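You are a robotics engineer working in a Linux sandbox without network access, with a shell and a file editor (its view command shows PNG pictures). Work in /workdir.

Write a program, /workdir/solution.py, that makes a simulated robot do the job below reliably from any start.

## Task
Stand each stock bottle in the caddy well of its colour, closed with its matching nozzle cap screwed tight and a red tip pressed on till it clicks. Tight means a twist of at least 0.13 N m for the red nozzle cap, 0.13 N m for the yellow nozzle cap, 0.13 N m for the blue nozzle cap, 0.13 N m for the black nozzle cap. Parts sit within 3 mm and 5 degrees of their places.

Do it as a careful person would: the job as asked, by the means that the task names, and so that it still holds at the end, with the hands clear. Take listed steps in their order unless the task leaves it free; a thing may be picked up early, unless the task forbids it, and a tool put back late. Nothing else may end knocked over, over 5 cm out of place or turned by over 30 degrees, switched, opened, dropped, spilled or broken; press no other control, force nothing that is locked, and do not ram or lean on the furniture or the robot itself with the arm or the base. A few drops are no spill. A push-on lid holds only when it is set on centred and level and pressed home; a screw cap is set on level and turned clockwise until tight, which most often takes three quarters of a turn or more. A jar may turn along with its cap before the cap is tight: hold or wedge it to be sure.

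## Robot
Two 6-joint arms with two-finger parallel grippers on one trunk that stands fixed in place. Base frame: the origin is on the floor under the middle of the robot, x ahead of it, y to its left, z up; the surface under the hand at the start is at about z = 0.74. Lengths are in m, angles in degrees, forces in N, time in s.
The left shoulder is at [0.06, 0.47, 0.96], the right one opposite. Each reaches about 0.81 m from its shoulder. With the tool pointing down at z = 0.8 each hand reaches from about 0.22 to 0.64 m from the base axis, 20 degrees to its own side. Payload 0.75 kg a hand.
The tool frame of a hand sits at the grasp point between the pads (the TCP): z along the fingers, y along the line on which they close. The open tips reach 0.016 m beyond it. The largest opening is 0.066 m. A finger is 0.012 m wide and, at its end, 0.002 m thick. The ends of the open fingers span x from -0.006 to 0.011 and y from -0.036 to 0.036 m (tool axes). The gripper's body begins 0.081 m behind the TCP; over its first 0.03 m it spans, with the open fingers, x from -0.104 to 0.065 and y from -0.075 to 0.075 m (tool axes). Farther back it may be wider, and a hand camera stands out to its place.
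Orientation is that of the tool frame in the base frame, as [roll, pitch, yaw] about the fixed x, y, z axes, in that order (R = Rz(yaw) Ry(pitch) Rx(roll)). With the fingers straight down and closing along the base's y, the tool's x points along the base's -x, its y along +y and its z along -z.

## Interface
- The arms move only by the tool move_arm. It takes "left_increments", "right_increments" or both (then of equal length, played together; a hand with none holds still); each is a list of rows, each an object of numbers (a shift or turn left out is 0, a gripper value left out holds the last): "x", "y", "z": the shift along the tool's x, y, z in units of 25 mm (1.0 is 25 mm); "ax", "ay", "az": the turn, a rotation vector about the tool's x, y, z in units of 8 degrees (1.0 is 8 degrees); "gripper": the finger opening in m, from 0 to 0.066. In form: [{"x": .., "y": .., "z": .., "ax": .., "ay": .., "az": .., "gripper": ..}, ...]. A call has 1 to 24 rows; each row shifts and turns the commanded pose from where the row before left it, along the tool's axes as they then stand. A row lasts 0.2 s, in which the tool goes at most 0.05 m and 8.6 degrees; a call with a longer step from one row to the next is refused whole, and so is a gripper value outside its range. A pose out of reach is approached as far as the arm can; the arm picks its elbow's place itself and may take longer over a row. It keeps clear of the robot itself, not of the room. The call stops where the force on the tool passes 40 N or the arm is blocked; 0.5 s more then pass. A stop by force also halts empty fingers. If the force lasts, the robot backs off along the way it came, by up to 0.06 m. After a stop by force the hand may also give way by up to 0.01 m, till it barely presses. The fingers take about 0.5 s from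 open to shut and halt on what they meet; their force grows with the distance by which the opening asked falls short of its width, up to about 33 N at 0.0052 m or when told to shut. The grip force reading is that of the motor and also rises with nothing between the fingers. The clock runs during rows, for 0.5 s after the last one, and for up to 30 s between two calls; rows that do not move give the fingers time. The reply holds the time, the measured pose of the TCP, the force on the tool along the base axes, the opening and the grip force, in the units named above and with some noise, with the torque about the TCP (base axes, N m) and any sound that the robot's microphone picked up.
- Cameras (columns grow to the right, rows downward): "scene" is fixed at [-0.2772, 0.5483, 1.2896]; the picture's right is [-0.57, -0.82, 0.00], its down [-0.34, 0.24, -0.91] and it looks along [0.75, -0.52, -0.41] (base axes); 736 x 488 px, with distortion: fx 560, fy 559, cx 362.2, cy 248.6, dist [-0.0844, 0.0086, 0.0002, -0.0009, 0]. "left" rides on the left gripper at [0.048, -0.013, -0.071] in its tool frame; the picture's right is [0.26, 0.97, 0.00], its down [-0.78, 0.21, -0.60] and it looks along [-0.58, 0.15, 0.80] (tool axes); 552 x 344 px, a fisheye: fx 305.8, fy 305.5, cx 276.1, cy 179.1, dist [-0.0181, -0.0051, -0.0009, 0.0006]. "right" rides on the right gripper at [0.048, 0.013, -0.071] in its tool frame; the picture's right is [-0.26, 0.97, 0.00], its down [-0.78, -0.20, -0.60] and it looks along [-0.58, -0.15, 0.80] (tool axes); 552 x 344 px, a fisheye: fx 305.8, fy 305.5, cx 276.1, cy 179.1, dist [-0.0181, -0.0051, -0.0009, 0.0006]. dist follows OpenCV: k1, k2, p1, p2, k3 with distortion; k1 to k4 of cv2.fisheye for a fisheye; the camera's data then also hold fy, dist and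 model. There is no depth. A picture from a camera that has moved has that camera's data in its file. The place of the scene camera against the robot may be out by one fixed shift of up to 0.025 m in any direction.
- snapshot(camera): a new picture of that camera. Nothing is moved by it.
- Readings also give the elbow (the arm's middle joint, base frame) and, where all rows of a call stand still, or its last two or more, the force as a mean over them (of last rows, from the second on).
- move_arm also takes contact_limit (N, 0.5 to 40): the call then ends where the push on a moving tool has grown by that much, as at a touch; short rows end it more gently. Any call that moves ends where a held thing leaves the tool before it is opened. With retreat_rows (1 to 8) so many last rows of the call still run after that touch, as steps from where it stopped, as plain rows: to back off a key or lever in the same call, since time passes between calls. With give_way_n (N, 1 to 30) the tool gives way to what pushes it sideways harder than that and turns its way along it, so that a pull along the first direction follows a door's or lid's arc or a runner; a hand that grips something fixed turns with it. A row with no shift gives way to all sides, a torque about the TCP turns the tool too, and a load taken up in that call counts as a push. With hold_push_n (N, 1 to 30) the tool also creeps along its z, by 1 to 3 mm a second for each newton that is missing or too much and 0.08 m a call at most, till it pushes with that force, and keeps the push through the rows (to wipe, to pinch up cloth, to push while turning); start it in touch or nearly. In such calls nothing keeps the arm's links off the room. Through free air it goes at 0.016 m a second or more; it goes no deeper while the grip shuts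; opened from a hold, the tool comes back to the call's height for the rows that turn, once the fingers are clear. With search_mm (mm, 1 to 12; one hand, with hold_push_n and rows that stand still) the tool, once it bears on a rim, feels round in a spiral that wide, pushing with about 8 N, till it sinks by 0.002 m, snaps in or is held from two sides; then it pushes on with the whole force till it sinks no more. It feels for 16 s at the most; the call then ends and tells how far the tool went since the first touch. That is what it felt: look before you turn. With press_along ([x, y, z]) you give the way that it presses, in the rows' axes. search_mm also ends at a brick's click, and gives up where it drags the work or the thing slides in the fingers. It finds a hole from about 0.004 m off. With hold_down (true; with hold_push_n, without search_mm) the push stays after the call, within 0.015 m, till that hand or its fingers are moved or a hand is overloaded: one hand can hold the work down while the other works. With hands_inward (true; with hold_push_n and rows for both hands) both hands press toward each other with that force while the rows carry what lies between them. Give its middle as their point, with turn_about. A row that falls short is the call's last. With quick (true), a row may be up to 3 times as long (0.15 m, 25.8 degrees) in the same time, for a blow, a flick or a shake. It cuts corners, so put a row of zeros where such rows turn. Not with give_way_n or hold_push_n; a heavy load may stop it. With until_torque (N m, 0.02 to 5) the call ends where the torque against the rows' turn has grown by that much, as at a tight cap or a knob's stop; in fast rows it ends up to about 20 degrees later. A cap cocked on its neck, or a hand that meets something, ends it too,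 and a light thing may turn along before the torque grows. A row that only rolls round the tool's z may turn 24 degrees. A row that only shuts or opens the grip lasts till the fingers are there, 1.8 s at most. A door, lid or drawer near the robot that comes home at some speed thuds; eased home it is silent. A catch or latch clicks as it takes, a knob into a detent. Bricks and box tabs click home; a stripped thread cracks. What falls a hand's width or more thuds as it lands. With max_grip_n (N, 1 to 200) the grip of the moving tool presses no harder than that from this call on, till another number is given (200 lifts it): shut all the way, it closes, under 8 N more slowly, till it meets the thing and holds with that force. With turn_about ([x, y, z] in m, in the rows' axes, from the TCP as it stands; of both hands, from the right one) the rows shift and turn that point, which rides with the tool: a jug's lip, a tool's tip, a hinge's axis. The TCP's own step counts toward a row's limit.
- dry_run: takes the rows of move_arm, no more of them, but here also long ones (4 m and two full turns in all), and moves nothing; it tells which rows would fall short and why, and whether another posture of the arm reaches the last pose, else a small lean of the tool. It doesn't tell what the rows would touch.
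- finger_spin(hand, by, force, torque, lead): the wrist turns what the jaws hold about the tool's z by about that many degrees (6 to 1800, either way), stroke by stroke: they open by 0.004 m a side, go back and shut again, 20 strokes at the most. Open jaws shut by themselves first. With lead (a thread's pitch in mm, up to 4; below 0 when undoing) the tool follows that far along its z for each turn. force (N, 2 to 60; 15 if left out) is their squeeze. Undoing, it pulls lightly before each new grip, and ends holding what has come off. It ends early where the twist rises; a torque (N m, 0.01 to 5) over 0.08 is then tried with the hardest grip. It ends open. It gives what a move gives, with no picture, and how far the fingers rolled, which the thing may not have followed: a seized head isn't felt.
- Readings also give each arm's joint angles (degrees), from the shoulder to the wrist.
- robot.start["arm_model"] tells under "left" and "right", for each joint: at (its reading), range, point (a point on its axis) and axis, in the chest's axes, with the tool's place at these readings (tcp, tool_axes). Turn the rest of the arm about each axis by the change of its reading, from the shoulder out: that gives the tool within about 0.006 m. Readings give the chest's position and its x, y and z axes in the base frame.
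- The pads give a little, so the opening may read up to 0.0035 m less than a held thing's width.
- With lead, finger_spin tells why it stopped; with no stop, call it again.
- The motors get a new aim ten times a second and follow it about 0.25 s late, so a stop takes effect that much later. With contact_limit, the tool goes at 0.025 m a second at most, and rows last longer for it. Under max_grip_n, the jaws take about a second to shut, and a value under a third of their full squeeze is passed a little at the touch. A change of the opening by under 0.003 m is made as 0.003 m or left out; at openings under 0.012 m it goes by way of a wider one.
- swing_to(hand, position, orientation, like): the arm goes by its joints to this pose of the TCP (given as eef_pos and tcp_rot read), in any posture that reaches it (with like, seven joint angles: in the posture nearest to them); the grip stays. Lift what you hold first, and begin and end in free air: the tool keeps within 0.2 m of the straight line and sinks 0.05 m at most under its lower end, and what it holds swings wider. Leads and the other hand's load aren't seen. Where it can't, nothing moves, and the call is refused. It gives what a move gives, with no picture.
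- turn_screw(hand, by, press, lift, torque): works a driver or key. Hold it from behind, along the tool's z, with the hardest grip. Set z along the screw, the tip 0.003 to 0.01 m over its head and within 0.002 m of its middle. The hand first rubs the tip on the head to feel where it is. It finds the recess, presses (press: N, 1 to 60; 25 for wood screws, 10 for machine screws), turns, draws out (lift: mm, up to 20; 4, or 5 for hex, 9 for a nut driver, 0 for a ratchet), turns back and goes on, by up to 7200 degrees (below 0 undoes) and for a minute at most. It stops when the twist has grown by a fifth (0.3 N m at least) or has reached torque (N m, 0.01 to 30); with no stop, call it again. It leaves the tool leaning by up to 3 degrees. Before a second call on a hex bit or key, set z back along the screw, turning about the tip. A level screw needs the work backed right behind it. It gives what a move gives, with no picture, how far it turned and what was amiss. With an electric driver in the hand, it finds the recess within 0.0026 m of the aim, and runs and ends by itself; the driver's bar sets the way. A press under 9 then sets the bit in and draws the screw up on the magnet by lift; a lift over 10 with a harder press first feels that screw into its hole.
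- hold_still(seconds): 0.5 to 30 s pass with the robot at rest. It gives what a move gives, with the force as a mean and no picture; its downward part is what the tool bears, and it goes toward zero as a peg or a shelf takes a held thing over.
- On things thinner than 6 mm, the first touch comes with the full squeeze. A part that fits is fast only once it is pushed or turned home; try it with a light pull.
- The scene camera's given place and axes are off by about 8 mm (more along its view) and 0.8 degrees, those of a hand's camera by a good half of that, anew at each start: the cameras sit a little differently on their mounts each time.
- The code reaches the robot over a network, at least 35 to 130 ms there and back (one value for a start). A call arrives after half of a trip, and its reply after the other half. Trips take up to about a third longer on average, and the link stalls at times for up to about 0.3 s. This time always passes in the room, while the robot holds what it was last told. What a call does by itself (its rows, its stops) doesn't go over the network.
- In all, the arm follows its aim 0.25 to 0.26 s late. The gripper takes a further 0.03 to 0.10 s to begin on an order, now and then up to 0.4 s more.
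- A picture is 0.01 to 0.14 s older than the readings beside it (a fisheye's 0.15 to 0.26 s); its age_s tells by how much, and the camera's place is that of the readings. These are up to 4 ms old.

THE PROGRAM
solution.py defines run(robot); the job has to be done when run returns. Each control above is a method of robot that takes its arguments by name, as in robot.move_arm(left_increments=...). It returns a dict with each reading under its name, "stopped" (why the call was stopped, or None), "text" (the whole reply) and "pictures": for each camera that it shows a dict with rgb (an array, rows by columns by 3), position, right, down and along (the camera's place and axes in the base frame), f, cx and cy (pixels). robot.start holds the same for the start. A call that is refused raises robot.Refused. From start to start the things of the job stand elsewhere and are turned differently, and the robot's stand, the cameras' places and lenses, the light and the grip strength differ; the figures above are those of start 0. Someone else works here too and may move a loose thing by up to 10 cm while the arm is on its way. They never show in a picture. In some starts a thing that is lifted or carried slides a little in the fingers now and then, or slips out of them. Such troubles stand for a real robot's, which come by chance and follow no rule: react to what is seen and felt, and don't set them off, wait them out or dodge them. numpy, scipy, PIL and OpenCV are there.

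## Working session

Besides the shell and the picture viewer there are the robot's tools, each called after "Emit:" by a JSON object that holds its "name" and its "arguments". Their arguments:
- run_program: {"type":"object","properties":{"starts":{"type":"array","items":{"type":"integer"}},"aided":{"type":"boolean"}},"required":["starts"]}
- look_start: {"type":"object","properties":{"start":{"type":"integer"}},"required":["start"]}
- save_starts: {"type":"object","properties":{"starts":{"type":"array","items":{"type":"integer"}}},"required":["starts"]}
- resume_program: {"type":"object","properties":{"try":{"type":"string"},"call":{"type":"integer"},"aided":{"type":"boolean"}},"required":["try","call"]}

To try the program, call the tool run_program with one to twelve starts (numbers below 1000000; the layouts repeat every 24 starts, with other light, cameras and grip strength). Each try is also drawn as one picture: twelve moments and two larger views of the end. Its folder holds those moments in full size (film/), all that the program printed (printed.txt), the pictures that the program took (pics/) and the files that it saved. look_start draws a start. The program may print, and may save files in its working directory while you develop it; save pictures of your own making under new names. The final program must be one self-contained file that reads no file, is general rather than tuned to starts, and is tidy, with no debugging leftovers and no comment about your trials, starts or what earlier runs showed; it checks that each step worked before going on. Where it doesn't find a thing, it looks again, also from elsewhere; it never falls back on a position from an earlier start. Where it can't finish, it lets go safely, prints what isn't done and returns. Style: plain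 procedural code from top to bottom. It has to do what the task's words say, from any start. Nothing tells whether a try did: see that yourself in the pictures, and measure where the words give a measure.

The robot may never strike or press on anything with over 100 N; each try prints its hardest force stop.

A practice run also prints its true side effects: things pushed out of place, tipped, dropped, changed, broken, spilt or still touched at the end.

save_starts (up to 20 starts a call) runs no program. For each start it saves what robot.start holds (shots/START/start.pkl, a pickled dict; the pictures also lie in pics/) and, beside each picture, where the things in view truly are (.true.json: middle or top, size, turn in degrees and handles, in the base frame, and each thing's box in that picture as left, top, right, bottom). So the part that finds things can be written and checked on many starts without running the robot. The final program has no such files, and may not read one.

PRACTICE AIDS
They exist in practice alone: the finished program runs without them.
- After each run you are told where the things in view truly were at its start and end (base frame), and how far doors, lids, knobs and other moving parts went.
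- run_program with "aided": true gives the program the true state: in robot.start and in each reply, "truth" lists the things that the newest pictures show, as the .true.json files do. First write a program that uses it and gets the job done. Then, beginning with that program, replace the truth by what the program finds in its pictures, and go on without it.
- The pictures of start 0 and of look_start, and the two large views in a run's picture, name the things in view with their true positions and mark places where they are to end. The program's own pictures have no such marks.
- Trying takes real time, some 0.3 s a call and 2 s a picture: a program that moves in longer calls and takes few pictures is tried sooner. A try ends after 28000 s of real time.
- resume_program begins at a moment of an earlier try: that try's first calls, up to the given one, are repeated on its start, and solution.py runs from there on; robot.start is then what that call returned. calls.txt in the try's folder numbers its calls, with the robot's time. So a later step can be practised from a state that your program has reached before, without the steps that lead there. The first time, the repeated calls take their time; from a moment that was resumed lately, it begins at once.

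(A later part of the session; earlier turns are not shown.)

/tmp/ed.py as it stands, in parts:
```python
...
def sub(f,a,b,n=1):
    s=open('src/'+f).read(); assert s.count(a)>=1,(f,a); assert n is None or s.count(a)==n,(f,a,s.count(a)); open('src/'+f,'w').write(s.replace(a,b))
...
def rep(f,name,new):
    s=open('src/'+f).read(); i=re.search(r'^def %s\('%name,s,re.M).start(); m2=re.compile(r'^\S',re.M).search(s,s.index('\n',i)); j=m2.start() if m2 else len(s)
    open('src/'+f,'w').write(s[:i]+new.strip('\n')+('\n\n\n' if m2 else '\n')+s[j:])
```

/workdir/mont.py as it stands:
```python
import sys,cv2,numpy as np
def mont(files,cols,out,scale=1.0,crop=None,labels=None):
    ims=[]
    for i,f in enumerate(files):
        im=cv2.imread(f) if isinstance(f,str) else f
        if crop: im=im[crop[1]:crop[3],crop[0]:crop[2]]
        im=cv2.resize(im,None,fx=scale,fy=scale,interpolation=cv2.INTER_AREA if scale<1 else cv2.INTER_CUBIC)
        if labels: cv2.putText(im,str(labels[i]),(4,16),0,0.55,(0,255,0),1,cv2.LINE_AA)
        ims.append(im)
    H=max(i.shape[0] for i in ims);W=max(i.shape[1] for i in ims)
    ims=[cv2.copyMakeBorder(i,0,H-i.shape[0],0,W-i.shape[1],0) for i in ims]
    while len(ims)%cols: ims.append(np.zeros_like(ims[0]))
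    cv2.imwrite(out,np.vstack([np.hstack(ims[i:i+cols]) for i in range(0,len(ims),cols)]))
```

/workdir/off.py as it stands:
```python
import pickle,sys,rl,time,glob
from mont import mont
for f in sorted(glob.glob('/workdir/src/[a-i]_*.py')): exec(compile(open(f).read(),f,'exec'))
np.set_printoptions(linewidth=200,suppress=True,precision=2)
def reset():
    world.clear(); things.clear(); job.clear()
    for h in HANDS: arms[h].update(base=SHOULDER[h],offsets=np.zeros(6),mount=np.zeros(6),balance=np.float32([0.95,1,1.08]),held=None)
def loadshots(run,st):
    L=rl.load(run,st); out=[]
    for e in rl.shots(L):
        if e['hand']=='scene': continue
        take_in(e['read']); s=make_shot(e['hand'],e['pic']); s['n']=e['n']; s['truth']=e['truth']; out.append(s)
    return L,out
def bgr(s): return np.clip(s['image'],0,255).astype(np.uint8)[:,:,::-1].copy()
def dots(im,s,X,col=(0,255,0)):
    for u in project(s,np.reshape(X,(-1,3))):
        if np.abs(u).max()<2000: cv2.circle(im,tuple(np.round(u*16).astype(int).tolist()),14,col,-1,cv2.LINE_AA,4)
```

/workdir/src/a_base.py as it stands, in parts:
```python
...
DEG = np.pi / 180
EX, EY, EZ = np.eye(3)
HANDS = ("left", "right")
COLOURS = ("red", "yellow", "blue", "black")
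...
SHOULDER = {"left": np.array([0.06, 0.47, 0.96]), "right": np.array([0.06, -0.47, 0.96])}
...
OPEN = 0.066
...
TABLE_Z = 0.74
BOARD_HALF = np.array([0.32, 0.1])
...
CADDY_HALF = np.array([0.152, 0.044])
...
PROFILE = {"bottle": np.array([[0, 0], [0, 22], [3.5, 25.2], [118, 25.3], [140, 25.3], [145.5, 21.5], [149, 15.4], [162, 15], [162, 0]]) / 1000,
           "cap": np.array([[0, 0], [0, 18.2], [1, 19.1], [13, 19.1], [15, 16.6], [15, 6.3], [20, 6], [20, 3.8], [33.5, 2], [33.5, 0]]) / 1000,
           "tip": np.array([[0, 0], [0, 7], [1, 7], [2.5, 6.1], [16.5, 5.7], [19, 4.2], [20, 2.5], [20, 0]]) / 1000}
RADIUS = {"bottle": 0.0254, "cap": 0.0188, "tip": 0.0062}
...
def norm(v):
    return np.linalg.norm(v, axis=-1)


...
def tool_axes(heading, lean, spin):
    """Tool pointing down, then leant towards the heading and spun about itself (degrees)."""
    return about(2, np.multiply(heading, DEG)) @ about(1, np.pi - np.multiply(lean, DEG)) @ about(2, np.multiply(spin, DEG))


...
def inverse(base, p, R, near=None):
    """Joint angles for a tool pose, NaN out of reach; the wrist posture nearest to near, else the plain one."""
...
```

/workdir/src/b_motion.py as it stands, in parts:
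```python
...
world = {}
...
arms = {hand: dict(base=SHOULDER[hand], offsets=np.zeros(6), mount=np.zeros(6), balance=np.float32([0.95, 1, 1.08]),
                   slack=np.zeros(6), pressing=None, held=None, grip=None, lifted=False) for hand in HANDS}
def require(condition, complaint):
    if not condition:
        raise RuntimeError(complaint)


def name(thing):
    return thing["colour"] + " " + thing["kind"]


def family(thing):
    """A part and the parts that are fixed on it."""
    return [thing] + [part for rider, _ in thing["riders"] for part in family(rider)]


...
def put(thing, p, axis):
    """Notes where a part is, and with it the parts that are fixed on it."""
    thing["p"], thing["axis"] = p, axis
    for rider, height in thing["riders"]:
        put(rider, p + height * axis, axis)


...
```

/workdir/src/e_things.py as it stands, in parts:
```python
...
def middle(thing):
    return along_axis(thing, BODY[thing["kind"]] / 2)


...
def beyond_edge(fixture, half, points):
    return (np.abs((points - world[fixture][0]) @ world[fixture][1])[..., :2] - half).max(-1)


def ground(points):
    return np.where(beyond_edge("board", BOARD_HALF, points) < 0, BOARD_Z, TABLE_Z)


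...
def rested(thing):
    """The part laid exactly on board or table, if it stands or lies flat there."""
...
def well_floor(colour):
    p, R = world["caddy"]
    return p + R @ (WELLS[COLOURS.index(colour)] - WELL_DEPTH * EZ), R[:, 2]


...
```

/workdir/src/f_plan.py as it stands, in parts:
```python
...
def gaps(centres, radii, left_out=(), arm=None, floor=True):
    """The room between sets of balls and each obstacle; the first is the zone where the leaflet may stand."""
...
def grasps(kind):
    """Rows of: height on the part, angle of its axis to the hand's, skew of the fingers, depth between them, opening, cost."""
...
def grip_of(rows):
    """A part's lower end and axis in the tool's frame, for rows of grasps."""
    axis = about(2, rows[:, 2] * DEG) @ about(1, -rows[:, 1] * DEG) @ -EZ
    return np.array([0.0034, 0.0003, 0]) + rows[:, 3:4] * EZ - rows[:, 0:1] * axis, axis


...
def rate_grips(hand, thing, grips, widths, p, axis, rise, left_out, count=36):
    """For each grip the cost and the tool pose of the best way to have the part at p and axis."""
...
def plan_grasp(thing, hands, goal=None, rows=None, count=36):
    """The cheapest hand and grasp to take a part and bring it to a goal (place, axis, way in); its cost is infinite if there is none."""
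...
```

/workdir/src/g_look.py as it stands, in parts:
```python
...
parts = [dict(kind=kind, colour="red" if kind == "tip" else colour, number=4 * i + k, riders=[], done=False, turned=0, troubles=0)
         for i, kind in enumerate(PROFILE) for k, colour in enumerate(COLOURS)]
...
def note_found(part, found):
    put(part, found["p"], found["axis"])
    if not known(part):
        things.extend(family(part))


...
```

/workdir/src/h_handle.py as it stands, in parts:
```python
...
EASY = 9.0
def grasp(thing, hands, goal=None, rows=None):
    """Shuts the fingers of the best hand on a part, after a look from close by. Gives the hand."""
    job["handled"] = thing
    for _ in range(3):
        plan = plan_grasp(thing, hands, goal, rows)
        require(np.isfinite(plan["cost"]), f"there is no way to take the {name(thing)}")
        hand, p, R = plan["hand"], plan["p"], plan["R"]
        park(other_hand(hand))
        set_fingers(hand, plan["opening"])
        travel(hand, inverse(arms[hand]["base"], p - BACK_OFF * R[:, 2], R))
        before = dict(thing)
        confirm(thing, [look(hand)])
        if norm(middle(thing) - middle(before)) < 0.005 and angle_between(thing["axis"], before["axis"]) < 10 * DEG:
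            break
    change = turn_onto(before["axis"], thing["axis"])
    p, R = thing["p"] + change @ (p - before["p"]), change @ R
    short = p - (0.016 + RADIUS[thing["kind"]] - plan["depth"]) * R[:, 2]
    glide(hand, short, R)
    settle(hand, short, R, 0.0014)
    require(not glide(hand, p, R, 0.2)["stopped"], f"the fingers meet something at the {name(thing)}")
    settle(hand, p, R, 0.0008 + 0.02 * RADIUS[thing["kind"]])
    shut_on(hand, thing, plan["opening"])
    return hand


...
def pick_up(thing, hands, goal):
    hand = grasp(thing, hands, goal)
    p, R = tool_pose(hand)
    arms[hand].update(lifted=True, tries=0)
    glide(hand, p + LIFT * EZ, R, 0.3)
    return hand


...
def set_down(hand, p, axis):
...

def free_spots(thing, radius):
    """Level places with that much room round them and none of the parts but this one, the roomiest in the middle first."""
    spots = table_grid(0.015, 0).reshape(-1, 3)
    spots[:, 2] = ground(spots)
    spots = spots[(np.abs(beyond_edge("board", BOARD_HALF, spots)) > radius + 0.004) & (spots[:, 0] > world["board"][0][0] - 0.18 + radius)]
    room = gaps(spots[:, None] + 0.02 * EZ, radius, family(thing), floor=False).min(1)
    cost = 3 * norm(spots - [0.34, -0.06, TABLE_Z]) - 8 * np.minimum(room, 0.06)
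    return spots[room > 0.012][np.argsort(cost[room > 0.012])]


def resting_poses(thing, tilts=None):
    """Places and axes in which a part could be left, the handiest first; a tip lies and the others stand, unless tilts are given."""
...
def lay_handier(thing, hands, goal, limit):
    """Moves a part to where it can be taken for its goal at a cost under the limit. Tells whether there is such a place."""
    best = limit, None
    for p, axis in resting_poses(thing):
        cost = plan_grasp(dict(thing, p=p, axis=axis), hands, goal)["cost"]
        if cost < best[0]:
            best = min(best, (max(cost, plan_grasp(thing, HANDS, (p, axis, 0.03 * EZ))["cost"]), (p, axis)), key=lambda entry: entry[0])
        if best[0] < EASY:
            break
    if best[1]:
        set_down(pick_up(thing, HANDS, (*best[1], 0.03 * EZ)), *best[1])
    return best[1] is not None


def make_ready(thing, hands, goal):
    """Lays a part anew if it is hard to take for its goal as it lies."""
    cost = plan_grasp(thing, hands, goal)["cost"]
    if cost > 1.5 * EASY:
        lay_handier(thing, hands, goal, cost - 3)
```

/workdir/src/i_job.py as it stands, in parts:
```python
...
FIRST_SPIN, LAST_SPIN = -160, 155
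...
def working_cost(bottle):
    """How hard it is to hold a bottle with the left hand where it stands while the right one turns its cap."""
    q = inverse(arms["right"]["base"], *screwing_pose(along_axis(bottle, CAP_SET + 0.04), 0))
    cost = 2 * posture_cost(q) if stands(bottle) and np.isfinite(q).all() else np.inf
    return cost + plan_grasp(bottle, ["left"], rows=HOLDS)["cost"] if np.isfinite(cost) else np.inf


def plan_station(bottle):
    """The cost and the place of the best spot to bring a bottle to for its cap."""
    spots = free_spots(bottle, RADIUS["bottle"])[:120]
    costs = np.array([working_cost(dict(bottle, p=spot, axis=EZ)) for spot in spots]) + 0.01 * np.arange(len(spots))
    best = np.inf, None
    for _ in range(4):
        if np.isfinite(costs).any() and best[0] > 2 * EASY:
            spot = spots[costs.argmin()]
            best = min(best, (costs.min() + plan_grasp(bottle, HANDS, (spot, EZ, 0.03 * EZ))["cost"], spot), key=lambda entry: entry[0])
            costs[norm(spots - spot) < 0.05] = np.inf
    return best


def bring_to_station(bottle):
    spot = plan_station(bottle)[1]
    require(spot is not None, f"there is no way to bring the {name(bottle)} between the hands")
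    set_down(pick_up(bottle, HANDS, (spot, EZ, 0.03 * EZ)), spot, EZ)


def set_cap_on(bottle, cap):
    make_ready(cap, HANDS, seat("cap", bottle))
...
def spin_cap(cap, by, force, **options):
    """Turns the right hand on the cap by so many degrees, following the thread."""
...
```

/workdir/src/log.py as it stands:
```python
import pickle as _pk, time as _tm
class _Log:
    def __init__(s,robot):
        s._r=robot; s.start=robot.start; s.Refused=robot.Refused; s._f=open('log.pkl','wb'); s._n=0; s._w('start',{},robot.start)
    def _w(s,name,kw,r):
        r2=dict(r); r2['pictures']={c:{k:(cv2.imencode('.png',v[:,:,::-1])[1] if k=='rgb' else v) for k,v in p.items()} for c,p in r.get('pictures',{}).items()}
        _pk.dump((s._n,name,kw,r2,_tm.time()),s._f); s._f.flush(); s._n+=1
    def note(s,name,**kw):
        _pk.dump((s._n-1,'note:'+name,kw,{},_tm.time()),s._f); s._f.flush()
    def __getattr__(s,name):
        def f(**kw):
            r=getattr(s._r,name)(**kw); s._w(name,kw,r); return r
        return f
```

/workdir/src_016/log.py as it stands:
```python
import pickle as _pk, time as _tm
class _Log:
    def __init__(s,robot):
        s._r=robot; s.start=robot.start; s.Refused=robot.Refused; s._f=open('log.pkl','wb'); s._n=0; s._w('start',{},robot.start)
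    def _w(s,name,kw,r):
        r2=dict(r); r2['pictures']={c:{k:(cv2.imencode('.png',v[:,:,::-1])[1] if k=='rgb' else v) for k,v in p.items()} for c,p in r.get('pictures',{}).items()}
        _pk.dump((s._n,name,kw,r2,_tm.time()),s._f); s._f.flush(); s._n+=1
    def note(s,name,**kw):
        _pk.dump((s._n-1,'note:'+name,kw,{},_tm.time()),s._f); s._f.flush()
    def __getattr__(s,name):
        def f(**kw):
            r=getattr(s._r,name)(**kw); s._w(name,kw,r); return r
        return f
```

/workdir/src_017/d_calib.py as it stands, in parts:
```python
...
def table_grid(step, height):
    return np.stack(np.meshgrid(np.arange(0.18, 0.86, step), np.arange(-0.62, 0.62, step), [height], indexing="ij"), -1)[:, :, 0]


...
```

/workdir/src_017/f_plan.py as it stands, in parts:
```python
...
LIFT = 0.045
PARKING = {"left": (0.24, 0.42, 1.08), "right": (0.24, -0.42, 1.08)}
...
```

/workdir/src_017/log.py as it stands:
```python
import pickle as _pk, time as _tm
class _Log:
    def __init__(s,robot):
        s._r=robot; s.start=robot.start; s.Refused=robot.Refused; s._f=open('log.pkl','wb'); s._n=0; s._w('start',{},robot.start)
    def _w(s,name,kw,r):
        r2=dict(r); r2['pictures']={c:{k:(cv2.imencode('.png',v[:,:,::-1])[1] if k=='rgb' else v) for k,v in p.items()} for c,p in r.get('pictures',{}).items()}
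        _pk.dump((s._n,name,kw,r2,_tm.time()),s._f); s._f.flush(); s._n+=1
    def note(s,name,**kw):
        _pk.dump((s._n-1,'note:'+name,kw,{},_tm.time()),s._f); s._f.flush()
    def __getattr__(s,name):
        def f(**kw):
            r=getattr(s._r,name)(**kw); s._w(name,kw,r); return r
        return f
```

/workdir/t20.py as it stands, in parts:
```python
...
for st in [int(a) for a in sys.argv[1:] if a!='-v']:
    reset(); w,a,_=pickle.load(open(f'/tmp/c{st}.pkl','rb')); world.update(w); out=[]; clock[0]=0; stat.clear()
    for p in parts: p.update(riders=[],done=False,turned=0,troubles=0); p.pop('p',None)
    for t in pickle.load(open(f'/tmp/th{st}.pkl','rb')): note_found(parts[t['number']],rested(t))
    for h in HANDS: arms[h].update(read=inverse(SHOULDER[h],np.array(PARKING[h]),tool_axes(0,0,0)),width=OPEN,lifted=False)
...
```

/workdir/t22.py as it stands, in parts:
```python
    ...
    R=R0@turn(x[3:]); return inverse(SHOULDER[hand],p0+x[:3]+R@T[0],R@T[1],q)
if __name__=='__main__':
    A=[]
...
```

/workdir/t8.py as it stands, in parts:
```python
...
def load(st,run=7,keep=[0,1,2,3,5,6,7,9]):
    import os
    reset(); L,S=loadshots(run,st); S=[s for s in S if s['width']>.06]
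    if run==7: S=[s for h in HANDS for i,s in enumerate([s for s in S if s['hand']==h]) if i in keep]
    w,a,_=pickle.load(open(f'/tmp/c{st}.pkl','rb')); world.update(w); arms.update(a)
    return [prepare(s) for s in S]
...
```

```bash
cd /workdir; cat /tmp/o1 /tmp/o2
```

```text
      1 58 L10 done 4 sim 938 cpu 164 {'plan_grasp': 225, 'plan_station': 16, 'find_way': 12, 'looks': 56, 'plan_view': 2} 
      1     blab:L130/-40=1 @375,-109 c:R8/0=2 blab:L90/-85=1 t:R11/-85=7 blab:R130/-20=0 
      1     blub:L130/-40=1 @375,-109 c:R8/0=2 blub:L90/-85=1 t:L11/-75=4 blub:L130/-85=1 
      1     yelb:L130/-40=1 @375,-109 c:R8/0=2 yelb:L90/-85=1 t:L11/-100=9 norelay yelb:L130/-40=0 
      1     redb:L130/-20=0 @360,-64 c:R8/0=2 redb:L90/-85=0 norelay NOWAY NOWAY t:L15/-53=45 redb:L130/-20=0
      1 73 L1 done 4 sim 970 cpu 91 {'plan_grasp': 78, 'plan_station': 21, 'find_way': 10, 'looks': 58, 'plan_view': 3} 
      1     blab:L130/-20=0 @360,-49 c:R8/0=3 blab:L90/-85=1 t:R11/-85=6 blab:R130/-20=0 
      1     blub:L130/-20=0 @360,-49 c:R8/0=2 blub:L90/-85=1 t:L11/-85=11 blub:R130/-20=0 
      1     yelb:L130/-20=0 @345,-34 c:R8/0=2 yelb:L90/-85=1 t:R11/75=5 yelb:R130/-20=0 
      1     redb:L130/-20=0 @345,-34 c:R8/0=5 redb:L90/-85=1 t:L11/-130=10 @397,62 RELAY t:L11/85=8 redb:R130/-20=1
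      1 84 L12 done 4 sim 948 cpu 52 {'plan_grasp': 39, 'plan_station': 12, 'find_way': 9, 'looks': 56, 'plan_view': 2} 
      1     yelb:L130/-20=0 @360,-34 c:R8/0=3 yelb:L90/-85=0 t:R11/-85=3 yelb:R130/-20=0 
      1     blab:L130/-20=0 @360,-34 c:R8/0=2 blab:L90/-85=0 t:R11/-75=3 blab:R130/-20=0 
      1     redb:L70/-70=1 @360,-34 c:R8/0=2 redb:L90/-85=0 t:R11/-100=9 redb:L130/-40=1 
      1     blub:L70/-85=4 @360,-49 c:R8/0=2 blub:L90/-85=0 t:R11/-100=7 blub:R130/20=1
      1 85 L13 done 4 sim 968 cpu 58 {'plan_grasp': 46, 'plan_station': 16, 'find_way': 9, 'looks': 56, 'plan_view': 2} 
      1     blab:L130/-20=0 @315,-79 c:R8/0=2 blab:L90/-85=1 t:R11/-66=4 blab:R130/-20=0 
      1     redb:L130/-20=0 @390,-64 c:R8/0=4 redb:L90/-85=0 t:R11/-75=3 redb:L130/-40=0 
      1     blub:L130/-20=0 @390,-64 c:R8/0=2 blub:L90/-85=0 t:R11/66=5 blub:R130/-20=1 
      1     yelb:L70/-70=1 @315,-94 c:R8/0=2 yelb:L90/-85=1 t:L11/-75=3 yelb:R130/20=1
      1 86 L14 done 4 sim 948 cpu 117 {'plan_grasp': 105, 'plan_station': 22, 'find_way': 9, 'looks': 56, 'plan_view': 3} 
      1     redb:L130/-20=0 @300,-79 c:R8/0=2 redb:L90/-85=1 t:L11/-85=7 redb:L130/-20=0 
      1     blub:L130/-20=0 @300,-79 c:R8/0=2 blub:L90/-85=1 t:R11/-75=4 norelay blub:R130/-20=0 
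      1     blab:L130/-20=0 @315,-64 c:R8/40=6 blab:L90/-85=1 t:R11/75=9 norelay blab:R130/-20=0 
      1     yelb:L70/-70=1 @315,-64 c:R8/0=2 yelb:L90/-85=1 norelay t:R11/-100=16 yelb:L130/20=1
      1 87 L15 done 4 sim 974 cpu 53 {'plan_grasp': 45, 'plan_station': 15, 'find_way': 5, 'looks': 56, 'plan_view': 2} 
      1     blab:L130/-40=1 @315,-154 c:R8/10=3 blab:L90/-85=1 t:R11/-100=8 blab:R130/-20=0 
      1     yelb:L130/-40=1 @315,-154 c:R8/0=2 yelb:L90/-85=1 t:R11/-66=3 yelb:L130/-40=0 
      1     redb:L130/-40=1 @315,-154 c:R8/10=3 redb:L90/-85=1 t:R11/85=8 redb:L130/-40=1 
      1     blub:L130/-20=0 @390,-64 c:R8/0=2 blub:L90/-85=0 t:R11/-100=8 blub:R130/20=1
     10 Trouble: there is no way to bring the blue bottle between the hands.
      1 Not done: the blue bottle.
      1 89 L17 done 3 sim 704 cpu 61 {'plan_grasp': 53, 'plan_station': 28, 'find_way': 5, 'looks': 42, 'plan_view': 2} 
      1     yelb:L130/-20=0 @390,-64 c:R8/0=2 yelb:L90/-85=1 t:R11/-66=4 yelb:R130/-20=0 
      1     blab:L130/-20=0 @390,-79 c:R8/0=2 blab:L90/-85=0 t:R11/-50=6 blab:R130/-20=0 
      1     redb:L70/-70=1 @315,-124 c:R8/0=2 redb:L90/-85=1 t:L11/-75=6 redb:L130/-40=0
      1 90 L18 done 4 sim 943 cpu 66 {'plan_grasp': 54, 'plan_station': 18, 'find_way': 8, 'looks': 56, 'plan_view': 2} 
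      1     yelb:L130/-20=0 @315,-79 c:R8/0=2 yelb:L90/-85=1 t:L11/66=5 yelb:L130/-20=0 
      1     blab:L130/-20=0 @315,-79 c:R8/0=2 blab:L90/-85=1 t:R11/-75=3 blab:R130/-20=0 
      1     redb:L130/-20=0 @315,-94 c:R8/0=2 redb:L90/-85=1 t:R11/85=8 redb:L130/-20=0 
      1     blub:L130/-20=0 @315,-64 c:R8/0=2 blub:L90/-85=1 t:L11/-75=3 blub:R130/20=1
     10 Trouble: there is no way to bring the red bottle between the hands.
      1 Not done: the red bottle.
      1 91 L19 done 3 sim 711 cpu 65 {'plan_grasp': 55, 'plan_station': 27, 'find_way': 7, 'looks': 42, 'plan_view': 2} 
      1     yelb:L130/-20=0 @360,-64 c:R8/0=2 yelb:L90/-85=0 t:R11/-85=5 yelb:R130/-20=0 
      1     blub:L130/-20=0 @360,-64 c:R8/0=2 blub:L90/-85=0 t:L11/-85=4 blub:R130/-20=0 
      1     blab:L70/-70=1 @360,-64 c:R8/-40=5 blab:L90/-85=0 t:R11/-66=6 blab:R130/-20=0
      1 92 L20 done 4 sim 943 cpu 68 {'plan_grasp': 55, 'plan_station': 21, 'find_way': 10, 'looks': 56, 'plan_view': 3} 
      1     blab:L130/-20=0 @345,-64 c:R8/-10=5 blab:L90/-85=1 t:R11/-50=6 blab:R130/-20=0 
      1     blub:L130/-20=0 @345,-64 c:R8/0=2 blub:L90/-85=1 t:L11/-75=3 blub:L130/-40=0 
      1     redb:L70/-70=1 @345,-64 c:R8/0=2 redb:L90/-85=1 t:R11/-75=5 redb:L130/-20=0 
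      1     yelb:L70/-70=1 @345,-64 c:R8/0=2 yelb:L90/-85=0 t:R11/-85=3 yelb:L130/20=2
      1 93 L21 done 4 sim 945 cpu 65 {'plan_grasp': 54, 'plan_station': 20, 'find_way': 7, 'looks': 56, 'plan_view': 2} 
      1     blab:R130/-40=1 @330,-124 c:R8/0=2 blab:L90/-85=1 t:R11/66=8 blab:R130/-20=0 
      1     blub:L130/-40=1 @330,-124 c:R8/0=2 blub:L90/-85=1 t:L11/-85=3 blub:L130/-40=0 
      1     redb:L130/-40=1 @330,-124 c:R8/0=2 redb:L90/-85=1 t:R11/-75=4 redb:L130/-40=0 
      1     yelb:L130/-20=0 @345,-64 c:R8/0=2 yelb:L90/-85=0 t:R11/85=8 yelb:R130/20=1
      1 94 L22 done 4 sim 937 cpu 64 {'plan_grasp': 51, 'plan_station': 24, 'find_way': 9, 'looks': 56, 'plan_view': 2} 
      1     blab:L130/-20=0 @330,-64 c:R8/-10=4 blab:L90/-85=0 t:R11/-85=3 blab:R130/-55=1 
      1     redb:L130/-20=0 @330,-64 c:R8/0=2 redb:L90/-85=0 t:R11/-66=3 redb:R130/-20=0 
      1     blub:L130/-20=0 @330,-64 c:R8/0=2 blub:L90/-85=0 t:L11/-75=4 blub:R130/-40=1 
      1     yelb:L70/-70=1 @330,-64 c:R8/0=2 yelb:L90/-85=0 t:R11/-85=5 yelb:R130/20=2
      1 95 L23 done 4 sim 957 cpu 68 {'plan_grasp': 55, 'plan_station': 22, 'find_way': 9, 'looks': 56, 'plan_view': 3} 
      1     blab:L130/-20=0 @300,-19 c:R8/0=2 blab:L90/-85=1 t:L11/85=8 blab:R130/-20=0 
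      1     redb:L130/-20=0 @300,-19 c:R8/0=2 redb:L90/-85=1 t:R11/85=6 redb:L130/-20=0 
      1     blub:L130/-20=0 @300,-19 c:R8/0=2 blub:L90/-85=1 t:R11/-75=3 blub:R130/-20=1 
      1     yelb:L70/-70=1 @315,-64 c:R8/0=2 yelb:L90/-85=1 t:R11/-85=3 yelb:R130/20=2
      1 54 L6 done 4 sim 968 cpu 70 {'plan_grasp': 58, 'plan_station': 29, 'find_way': 8, 'looks': 56, 'plan_view': 2} 
      1     blub:L130/-20=0 @345,-79 c:R8/0=2 blub:L90/-85=1 t:L11/-100=9 blub:R130/-40=1 
      1     yelb:L130/-20=0 @345,-79 c:R8/0=2 yelb:L90/-85=1 t:L11/75=4 yelb:R130/-20=1 
      1     redb:L130/-20=0 @345,-79 c:R8/0=2 redb:L90/-85=1 t:L11/-66=3 redb:R130/-20=1 
      1     blab:L130/-20=0 @345,-64 c:R8/40=6 blab:L90/-85=0 t:R11/58=6 blab:L130/-40=1
      1 55 L7 done 4 sim 964 cpu 77 {'plan_grasp': 66, 'plan_station': 18, 'find_way': 8, 'looks': 58, 'plan_view': 2} 
      1     redb:L130/-20=0 @360,-64 c:R8/0=2 redb:L90/-85=0 t:R11/-75=4 t:L11/-100=11 @352,32 RELAY norelay redb:L130/-20=0 
      1     blab:L130/-20=0 @360,-79 c:R8/0=2 blab:L90/-85=1 t:L11/-85=4 blab:R130/-20=0 
      1     blub:L130/-20=0 @360,-79 c:R8/0=1 blub:L90/-85=1 t:L11/-75=3 blub:L130/-85=1 
      1     yelb:L70/-70=1 @360,-79 c:R8/0=2 yelb:L90/-85=1 t:L11/-85=6 yelb:L130/-85=2
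      1 56 L8 done 4 sim 964 cpu 65 {'plan_grasp': 56, 'plan_station': 25, 'find_way': 6, 'looks': 56, 'plan_view': 2} 
      1     blab:L130/-20=0 @330,-109 c:R8/20=5 blab:L90/-85=1 t:R11/-66=3 blab:L130/-20=1 
      1     redb:L130/-40=1 @345,-109 c:R8/0=2 redb:L90/-85=1 t:L11/-75=7 redb:R130/-20=0 
      1     blub:L130/-40=1 @345,-109 c:R8/10=3 blub:L90/-85=1 t:L11/-85=3 blub:R130/-20=0 
      1     yelb:L70/-70=1 @345,-109 c:R8/0=2 yelb:L90/-85=1 t:L11/-75=4 yelb:R130/20=1
```

```bash
cd /workdir; cat > t34.py <<'E'
exec(open('off.py').read())
def setup(st):
    reset(); w,a,_=pickle.load(open(f'/tmp/c{st}.pkl','rb')); world.update(w)
    for p in parts: p.update(riders=[],done=False,turned=0,troubles=0); p.pop('p',None)
    for t in pickle.load(open(f'/tmp/th{st}.pkl','rb')): note_found(parts[t['number']],rested(t))
    for h in HANDS: arms[h].update(read=inverse(SHOULDER[h],np.array(PARKING[h]),tool_axes(0,0,0)),width=OPEN,lifted=False)
def show(kinds=PROFILE):
    for t in things:
        if t['kind'] in kinds: print(' ',name(t),middle(t)*1000,t['axis'],'caddy %.0f board %.0f'%(beyond_edge('caddy',CADDY_HALF,middle(t))*1000,beyond_edge('board',BOARD_HALF,middle(t))*1000))
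if __name__=='__main__':
  for st,col in ((89,'blue'),(91,'red')):
    setup(st); print(st,world['board'][0],world['caddy'][0]); show(['bottle'])
    b=parts[COLOURS.index(col)]
    for o in parts[:4]:
        if o is not b: put(o,*well_floor(o['colour']))
    for goal in (None,(np.array([.34,-.07,.74]),EZ,.03*EZ)):
        P=plan_grasp(b,HANDS,goal); print(P['cost'],P['hand'],b['axis']@P['R'],(b['p']-P['p'])@P['R']*1000,inverse(arms[P['hand']]['base'],P['p'],P['R'])/DEG)
    rows=grasps('bottle'); cost,at,R=rate_grips('left',b,zip(*grip_of(rows)),rows[:,4],b['p'],b['axis'],LIFT*EZ,[b])
    print([(int(r[0]*1000),int(r[1]),int(r[4]*1000),round(c,1)) for r,c in zip(rows,cost) if np.isfinite(c)])
E
./py t34.py
```

```text
89 [ 0.46 -0.07  0.75] [ 0.49 -0.07  0.8 ]
  red bottle [514.18 339.61 765.3 ] [-0.  1.  0.] caddy 256 board 88
  yellow bottle [372.36 225.9  808.  ] [0. 0. 1.] caddy 141 board -15
  blue bottle [652.88 130.91 765.3 ] [ 1.   -0.03 -0.  ] caddy 114 board 96
  black bottle [406.72 136.44 808.  ] [0. 0. 1.] caddy 52 board -50
9.748525739760835 left [ 0.82 -0.    0.57] [-53.94   0.3  -34.15] [-34.78  68.07  38.39  25.73  46.14 133.45]
inf left [-0.64 -0.   -0.77] [48.4   0.3  59.62] [-24.24    nan    nan    nan    nan    nan]
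[(70, 125, 65, np.float64(8.7)), (70, -125, 65, np.float64(8.8)), (70, 125, 57, np.float64(8.2)), (70, -125, 57, np.float64(8.1)), (90, 125, 65, np.float64(11.1)), (90, -125, 65, np.float64(10.8)), (90, 125, 57, np.float64(10.0)), (90, -125, 57, np.float64(10.2)), (110, 125, 57, np.float64(12.5)), (110, -125, 57, np.float64(11.9))]
91 [ 0.5  -0.12  0.75] [ 0.54 -0.12  0.8 ]
  red bottle [690.89 232.22 765.3 ] [ 1.    0.01 -0.  ] caddy 197 board 86
  yellow bottle [436.9  185.25 808.  ] [0. 0. 1.] caddy 150 board -19
  blue bottle [492.22  93.64 808.  ] [0. 0. 1.] caddy 58 board -88
  black bottle [525.92 294.05 765.3 ] [-0.  1.  0.] caddy 259 board 91
5.7004749721807 left [ 0.82 -0.    0.57] [-53.94   0.3  -34.15] [-21.96  60.28  54.92  10.63  29.32 146.5 ]
inf left [-0.64  0.   -0.77] [48.4   0.3  59.62] [-16.35    nan    nan    nan    nan    nan]
[(70, 125, 65, np.float64(4.7)), (70, -125, 65, np.float64(4.2)), (70, 125, 57, np.float64(4.0)), (70, -125, 57, np.float64(3.3)), (90, 125, 65, np.float64(5.2)), (90, -125, 65, np.float64(4.7)), (90, 125, 57, np.float64(4.2)), (90, -125, 57, np.float64(3.5)), (110, 125, 57, np.float64(4.9)), (110, -125, 57, np.float64(3.7))]
```

```bash
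cd /workdir; cat > /tmp/e9.py <<'E'
from ed import *
rep('h_handle.py','free_spots','''
def free_spots(thing, radius):
    """Level places with that much room round them and none of the parts but this one; the roomiest in the middle first, or on its side if it needs much."""
    spots = table_grid(0.015, 0).reshape(-1, 3)
    spots[:, 2] = ground(spots)
    spots = spots[(np.abs(beyond_edge("board", BOARD_HALF, spots)) > radius + 0.004) & (spots[:, 0] > world["board"][0][0] - 0.18 + radius)]
    room = gaps(spots[:, None] + 0.02 * EZ, radius, family(thing), floor=False).min(1)
    handy = [0.34, -0.06, TABLE_Z] if radius < 0.05 else [0.42, np.sign(thing["p"][1]) * 0.35, TABLE_Z]
    cost = 3 * norm(spots - handy) - 8 * np.minimum(room, 0.06)
    return spots[room > 0.012][np.argsort(cost[room > 0.012])]
''')
sub('h_handle.py','''    best = limit, None
    for p, axis in resting_poses(thing):''','''    best = limit, None
    for p, axis in resting_poses(thing, [90] if thing["kind"] == "bottle" and thing["axis"][2] < 0.7 else None):''')
rep('i_job.py','plan_station','''
def plan_station(bottle):
    """The cost and the place of the best spot to bring a bottle to for its cap."""
    spots, plans = free_spots(bottle, RADIUS["bottle"])[:120], []
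    costs = np.array([working_cost(dict(bottle, p=spot, axis=EZ)) for spot in spots]) + 0.01 * np.arange(len(spots))
    while np.isfinite(costs).any() and len(plans) < 4 and not any(cost < 2 * EASY for cost, _ in plans):
        spot = spots[costs.argmin()]
        plans.append((costs.min() + plan_grasp(bottle, HANDS, (spot, EZ, 0.03 * EZ))["cost"], spot))
        costs[norm(spots - spot) < 0.05] = np.inf
    return min(plans, key=lambda entry: entry[0], default=(np.inf, None))
''')
rep('i_job.py','bring_to_station','''
def bring_to_station(bottle):
    spot = plan_station(bottle)[1]
    require(spot is not None, f"there is no room for the {name(bottle)} between the hands")
    make_ready(bottle, HANDS, (spot, EZ, 0.03 * EZ))
    set_down(pick_up(bottle, HANDS, (spot, EZ, 0.03 * EZ)), spot, EZ)
''')
sub('i_job.py','''                for _ in range(3):
                    spin_cap(cap, min(6, LAST_SPIN''','''                for _ in range(4):
                    spin_cap(cap, min(4.5, LAST_SPIN''')
E
./py /tmp/e9.py; (./py t20.py -v 89 91 2>&1 | uniq -c | cut -c1-300 > /tmp/o1 & ./py t20.py -v 58 2>&1 | uniq -c | cut -c1-500 > /tmp/o2; wait; cat /tmp/o1 /tmp/o2)
```

```text
      1 89 L17 done 4 sim 992 cpu 69 {'plan_grasp': 60, 'plan_station': 14, 'find_way': 6, 'looks': 58, 'plan_view': 2} 
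      1     yelb:L130/-20=0 @390,-64 c:R8/0=2 yelb:L90/-85=1 t:R11/-66=4 yelb:R130/-20=0 
      1     blab:L130/-20=0 @390,-79 c:R8/0=2 blab:L90/-85=0 t:R11/-50=6 blab:R130/-20=0 
      1     redb:L70/-70=1 @315,-124 c:R8/0=2 redb:L90/-85=1 t:L11/-75=6 redb:L130/-40=0 
      1     blub:L70/125=10 @434,385 RELAY blub:L70/-85=2 @315,-124 c:R8/0=2 blub:L90/-85=1 t:R11/-66=5 blub:R130/20=1
      1 91 L19 done 4 sim 987 cpu 50 {'plan_grasp': 39, 'plan_station': 11, 'find_way': 8, 'looks': 58, 'plan_view': 2} 
      1     yelb:L130/-20=0 @360,-64 c:R8/0=2 yelb:L90/-85=0 t:R11/-85=5 yelb:R130/-20=0 
      1     blub:L130/-20=0 @360,-64 c:R8/0=2 blub:L90/-85=0 t:L11/-85=4 blub:R130/-20=0 
      1     blab:L70/-70=1 @360,-64 c:R8/-40=5 blab:L90/-85=0 t:R11/-66=6 blab:R130/-20=0 
      1     redb:L70/-125=7 @361,355 RELAY redb:L70/-70=1 @360,-94 c:R8/0=2 redb:L90/-85=1 t:R11/85=7 redb:L130/-40=0
      1 58 L10 done 4 sim 938 cpu 144 {'plan_grasp': 193, 'plan_station': 14, 'find_way': 11, 'looks': 56, 'plan_view': 2} 
      1     blab:L130/-40=1 @375,-109 c:R8/0=2 blab:L90/-85=1 t:R11/-85=7 blab:R130/-20=0 
      1     blub:L130/-40=1 @375,-109 c:R8/0=2 blub:L90/-85=1 t:L11/-75=4 blub:L130/-85=1 
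      1     yelb:L130/-40=1 @375,-109 c:R8/0=2 yelb:L90/-85=1 t:L11/-100=9 norelay yelb:L130/-40=0 
      1     redb:L130/-20=0 @360,-64 c:R8/0=2 redb:L90/-85=0 norelay NOWAY(left travel grasp [5 0] [  8. -14.] [[-61.0, 44.0, 114.0, -1.0, -63.0, 1.0], [-19.0, 60.0, 53.0, -43.0, 56.0, -120.0]]) NOWAY(left travel grasp [5 1] [  8. 123.] [[-61.0, 44.0, 114.0, -1.0, -63.0, 1.0], [-39.0, 11.0, 71.0, 0.0, 97.0, -39.0]]) t:L15/-53=45 redb:L130/-20=0
```

```bash
cd /workdir; cat mk.sh; wc -l src/*.py; ls runs | tail -8
```

```text
#!/bin/bash
# ./mk.sh [extra files]: development build
cd /workdir; cat src/[a-i]_*.py src/log.py exp/dbg.py "$@" > solution.py; python3 -c "import ast;ast.parse(open('solution.py').read())"
   191 src/a_base.py
   199 src/b_motion.py
   170 src/c_camera.py
   207 src/d_calib.py
   245 src/e_things.py
   254 src/f_plan.py
   243 src/g_look.py
   172 src/h_handle.py
   371 src/i_job.py
    44 src/kin0.py
    13 src/log.py
   160 src/old_a_base.py
  2269 total
016_start101
016_start111
016_start96
016_start98
017_start101
017_start108
017_start116
017_start97
```

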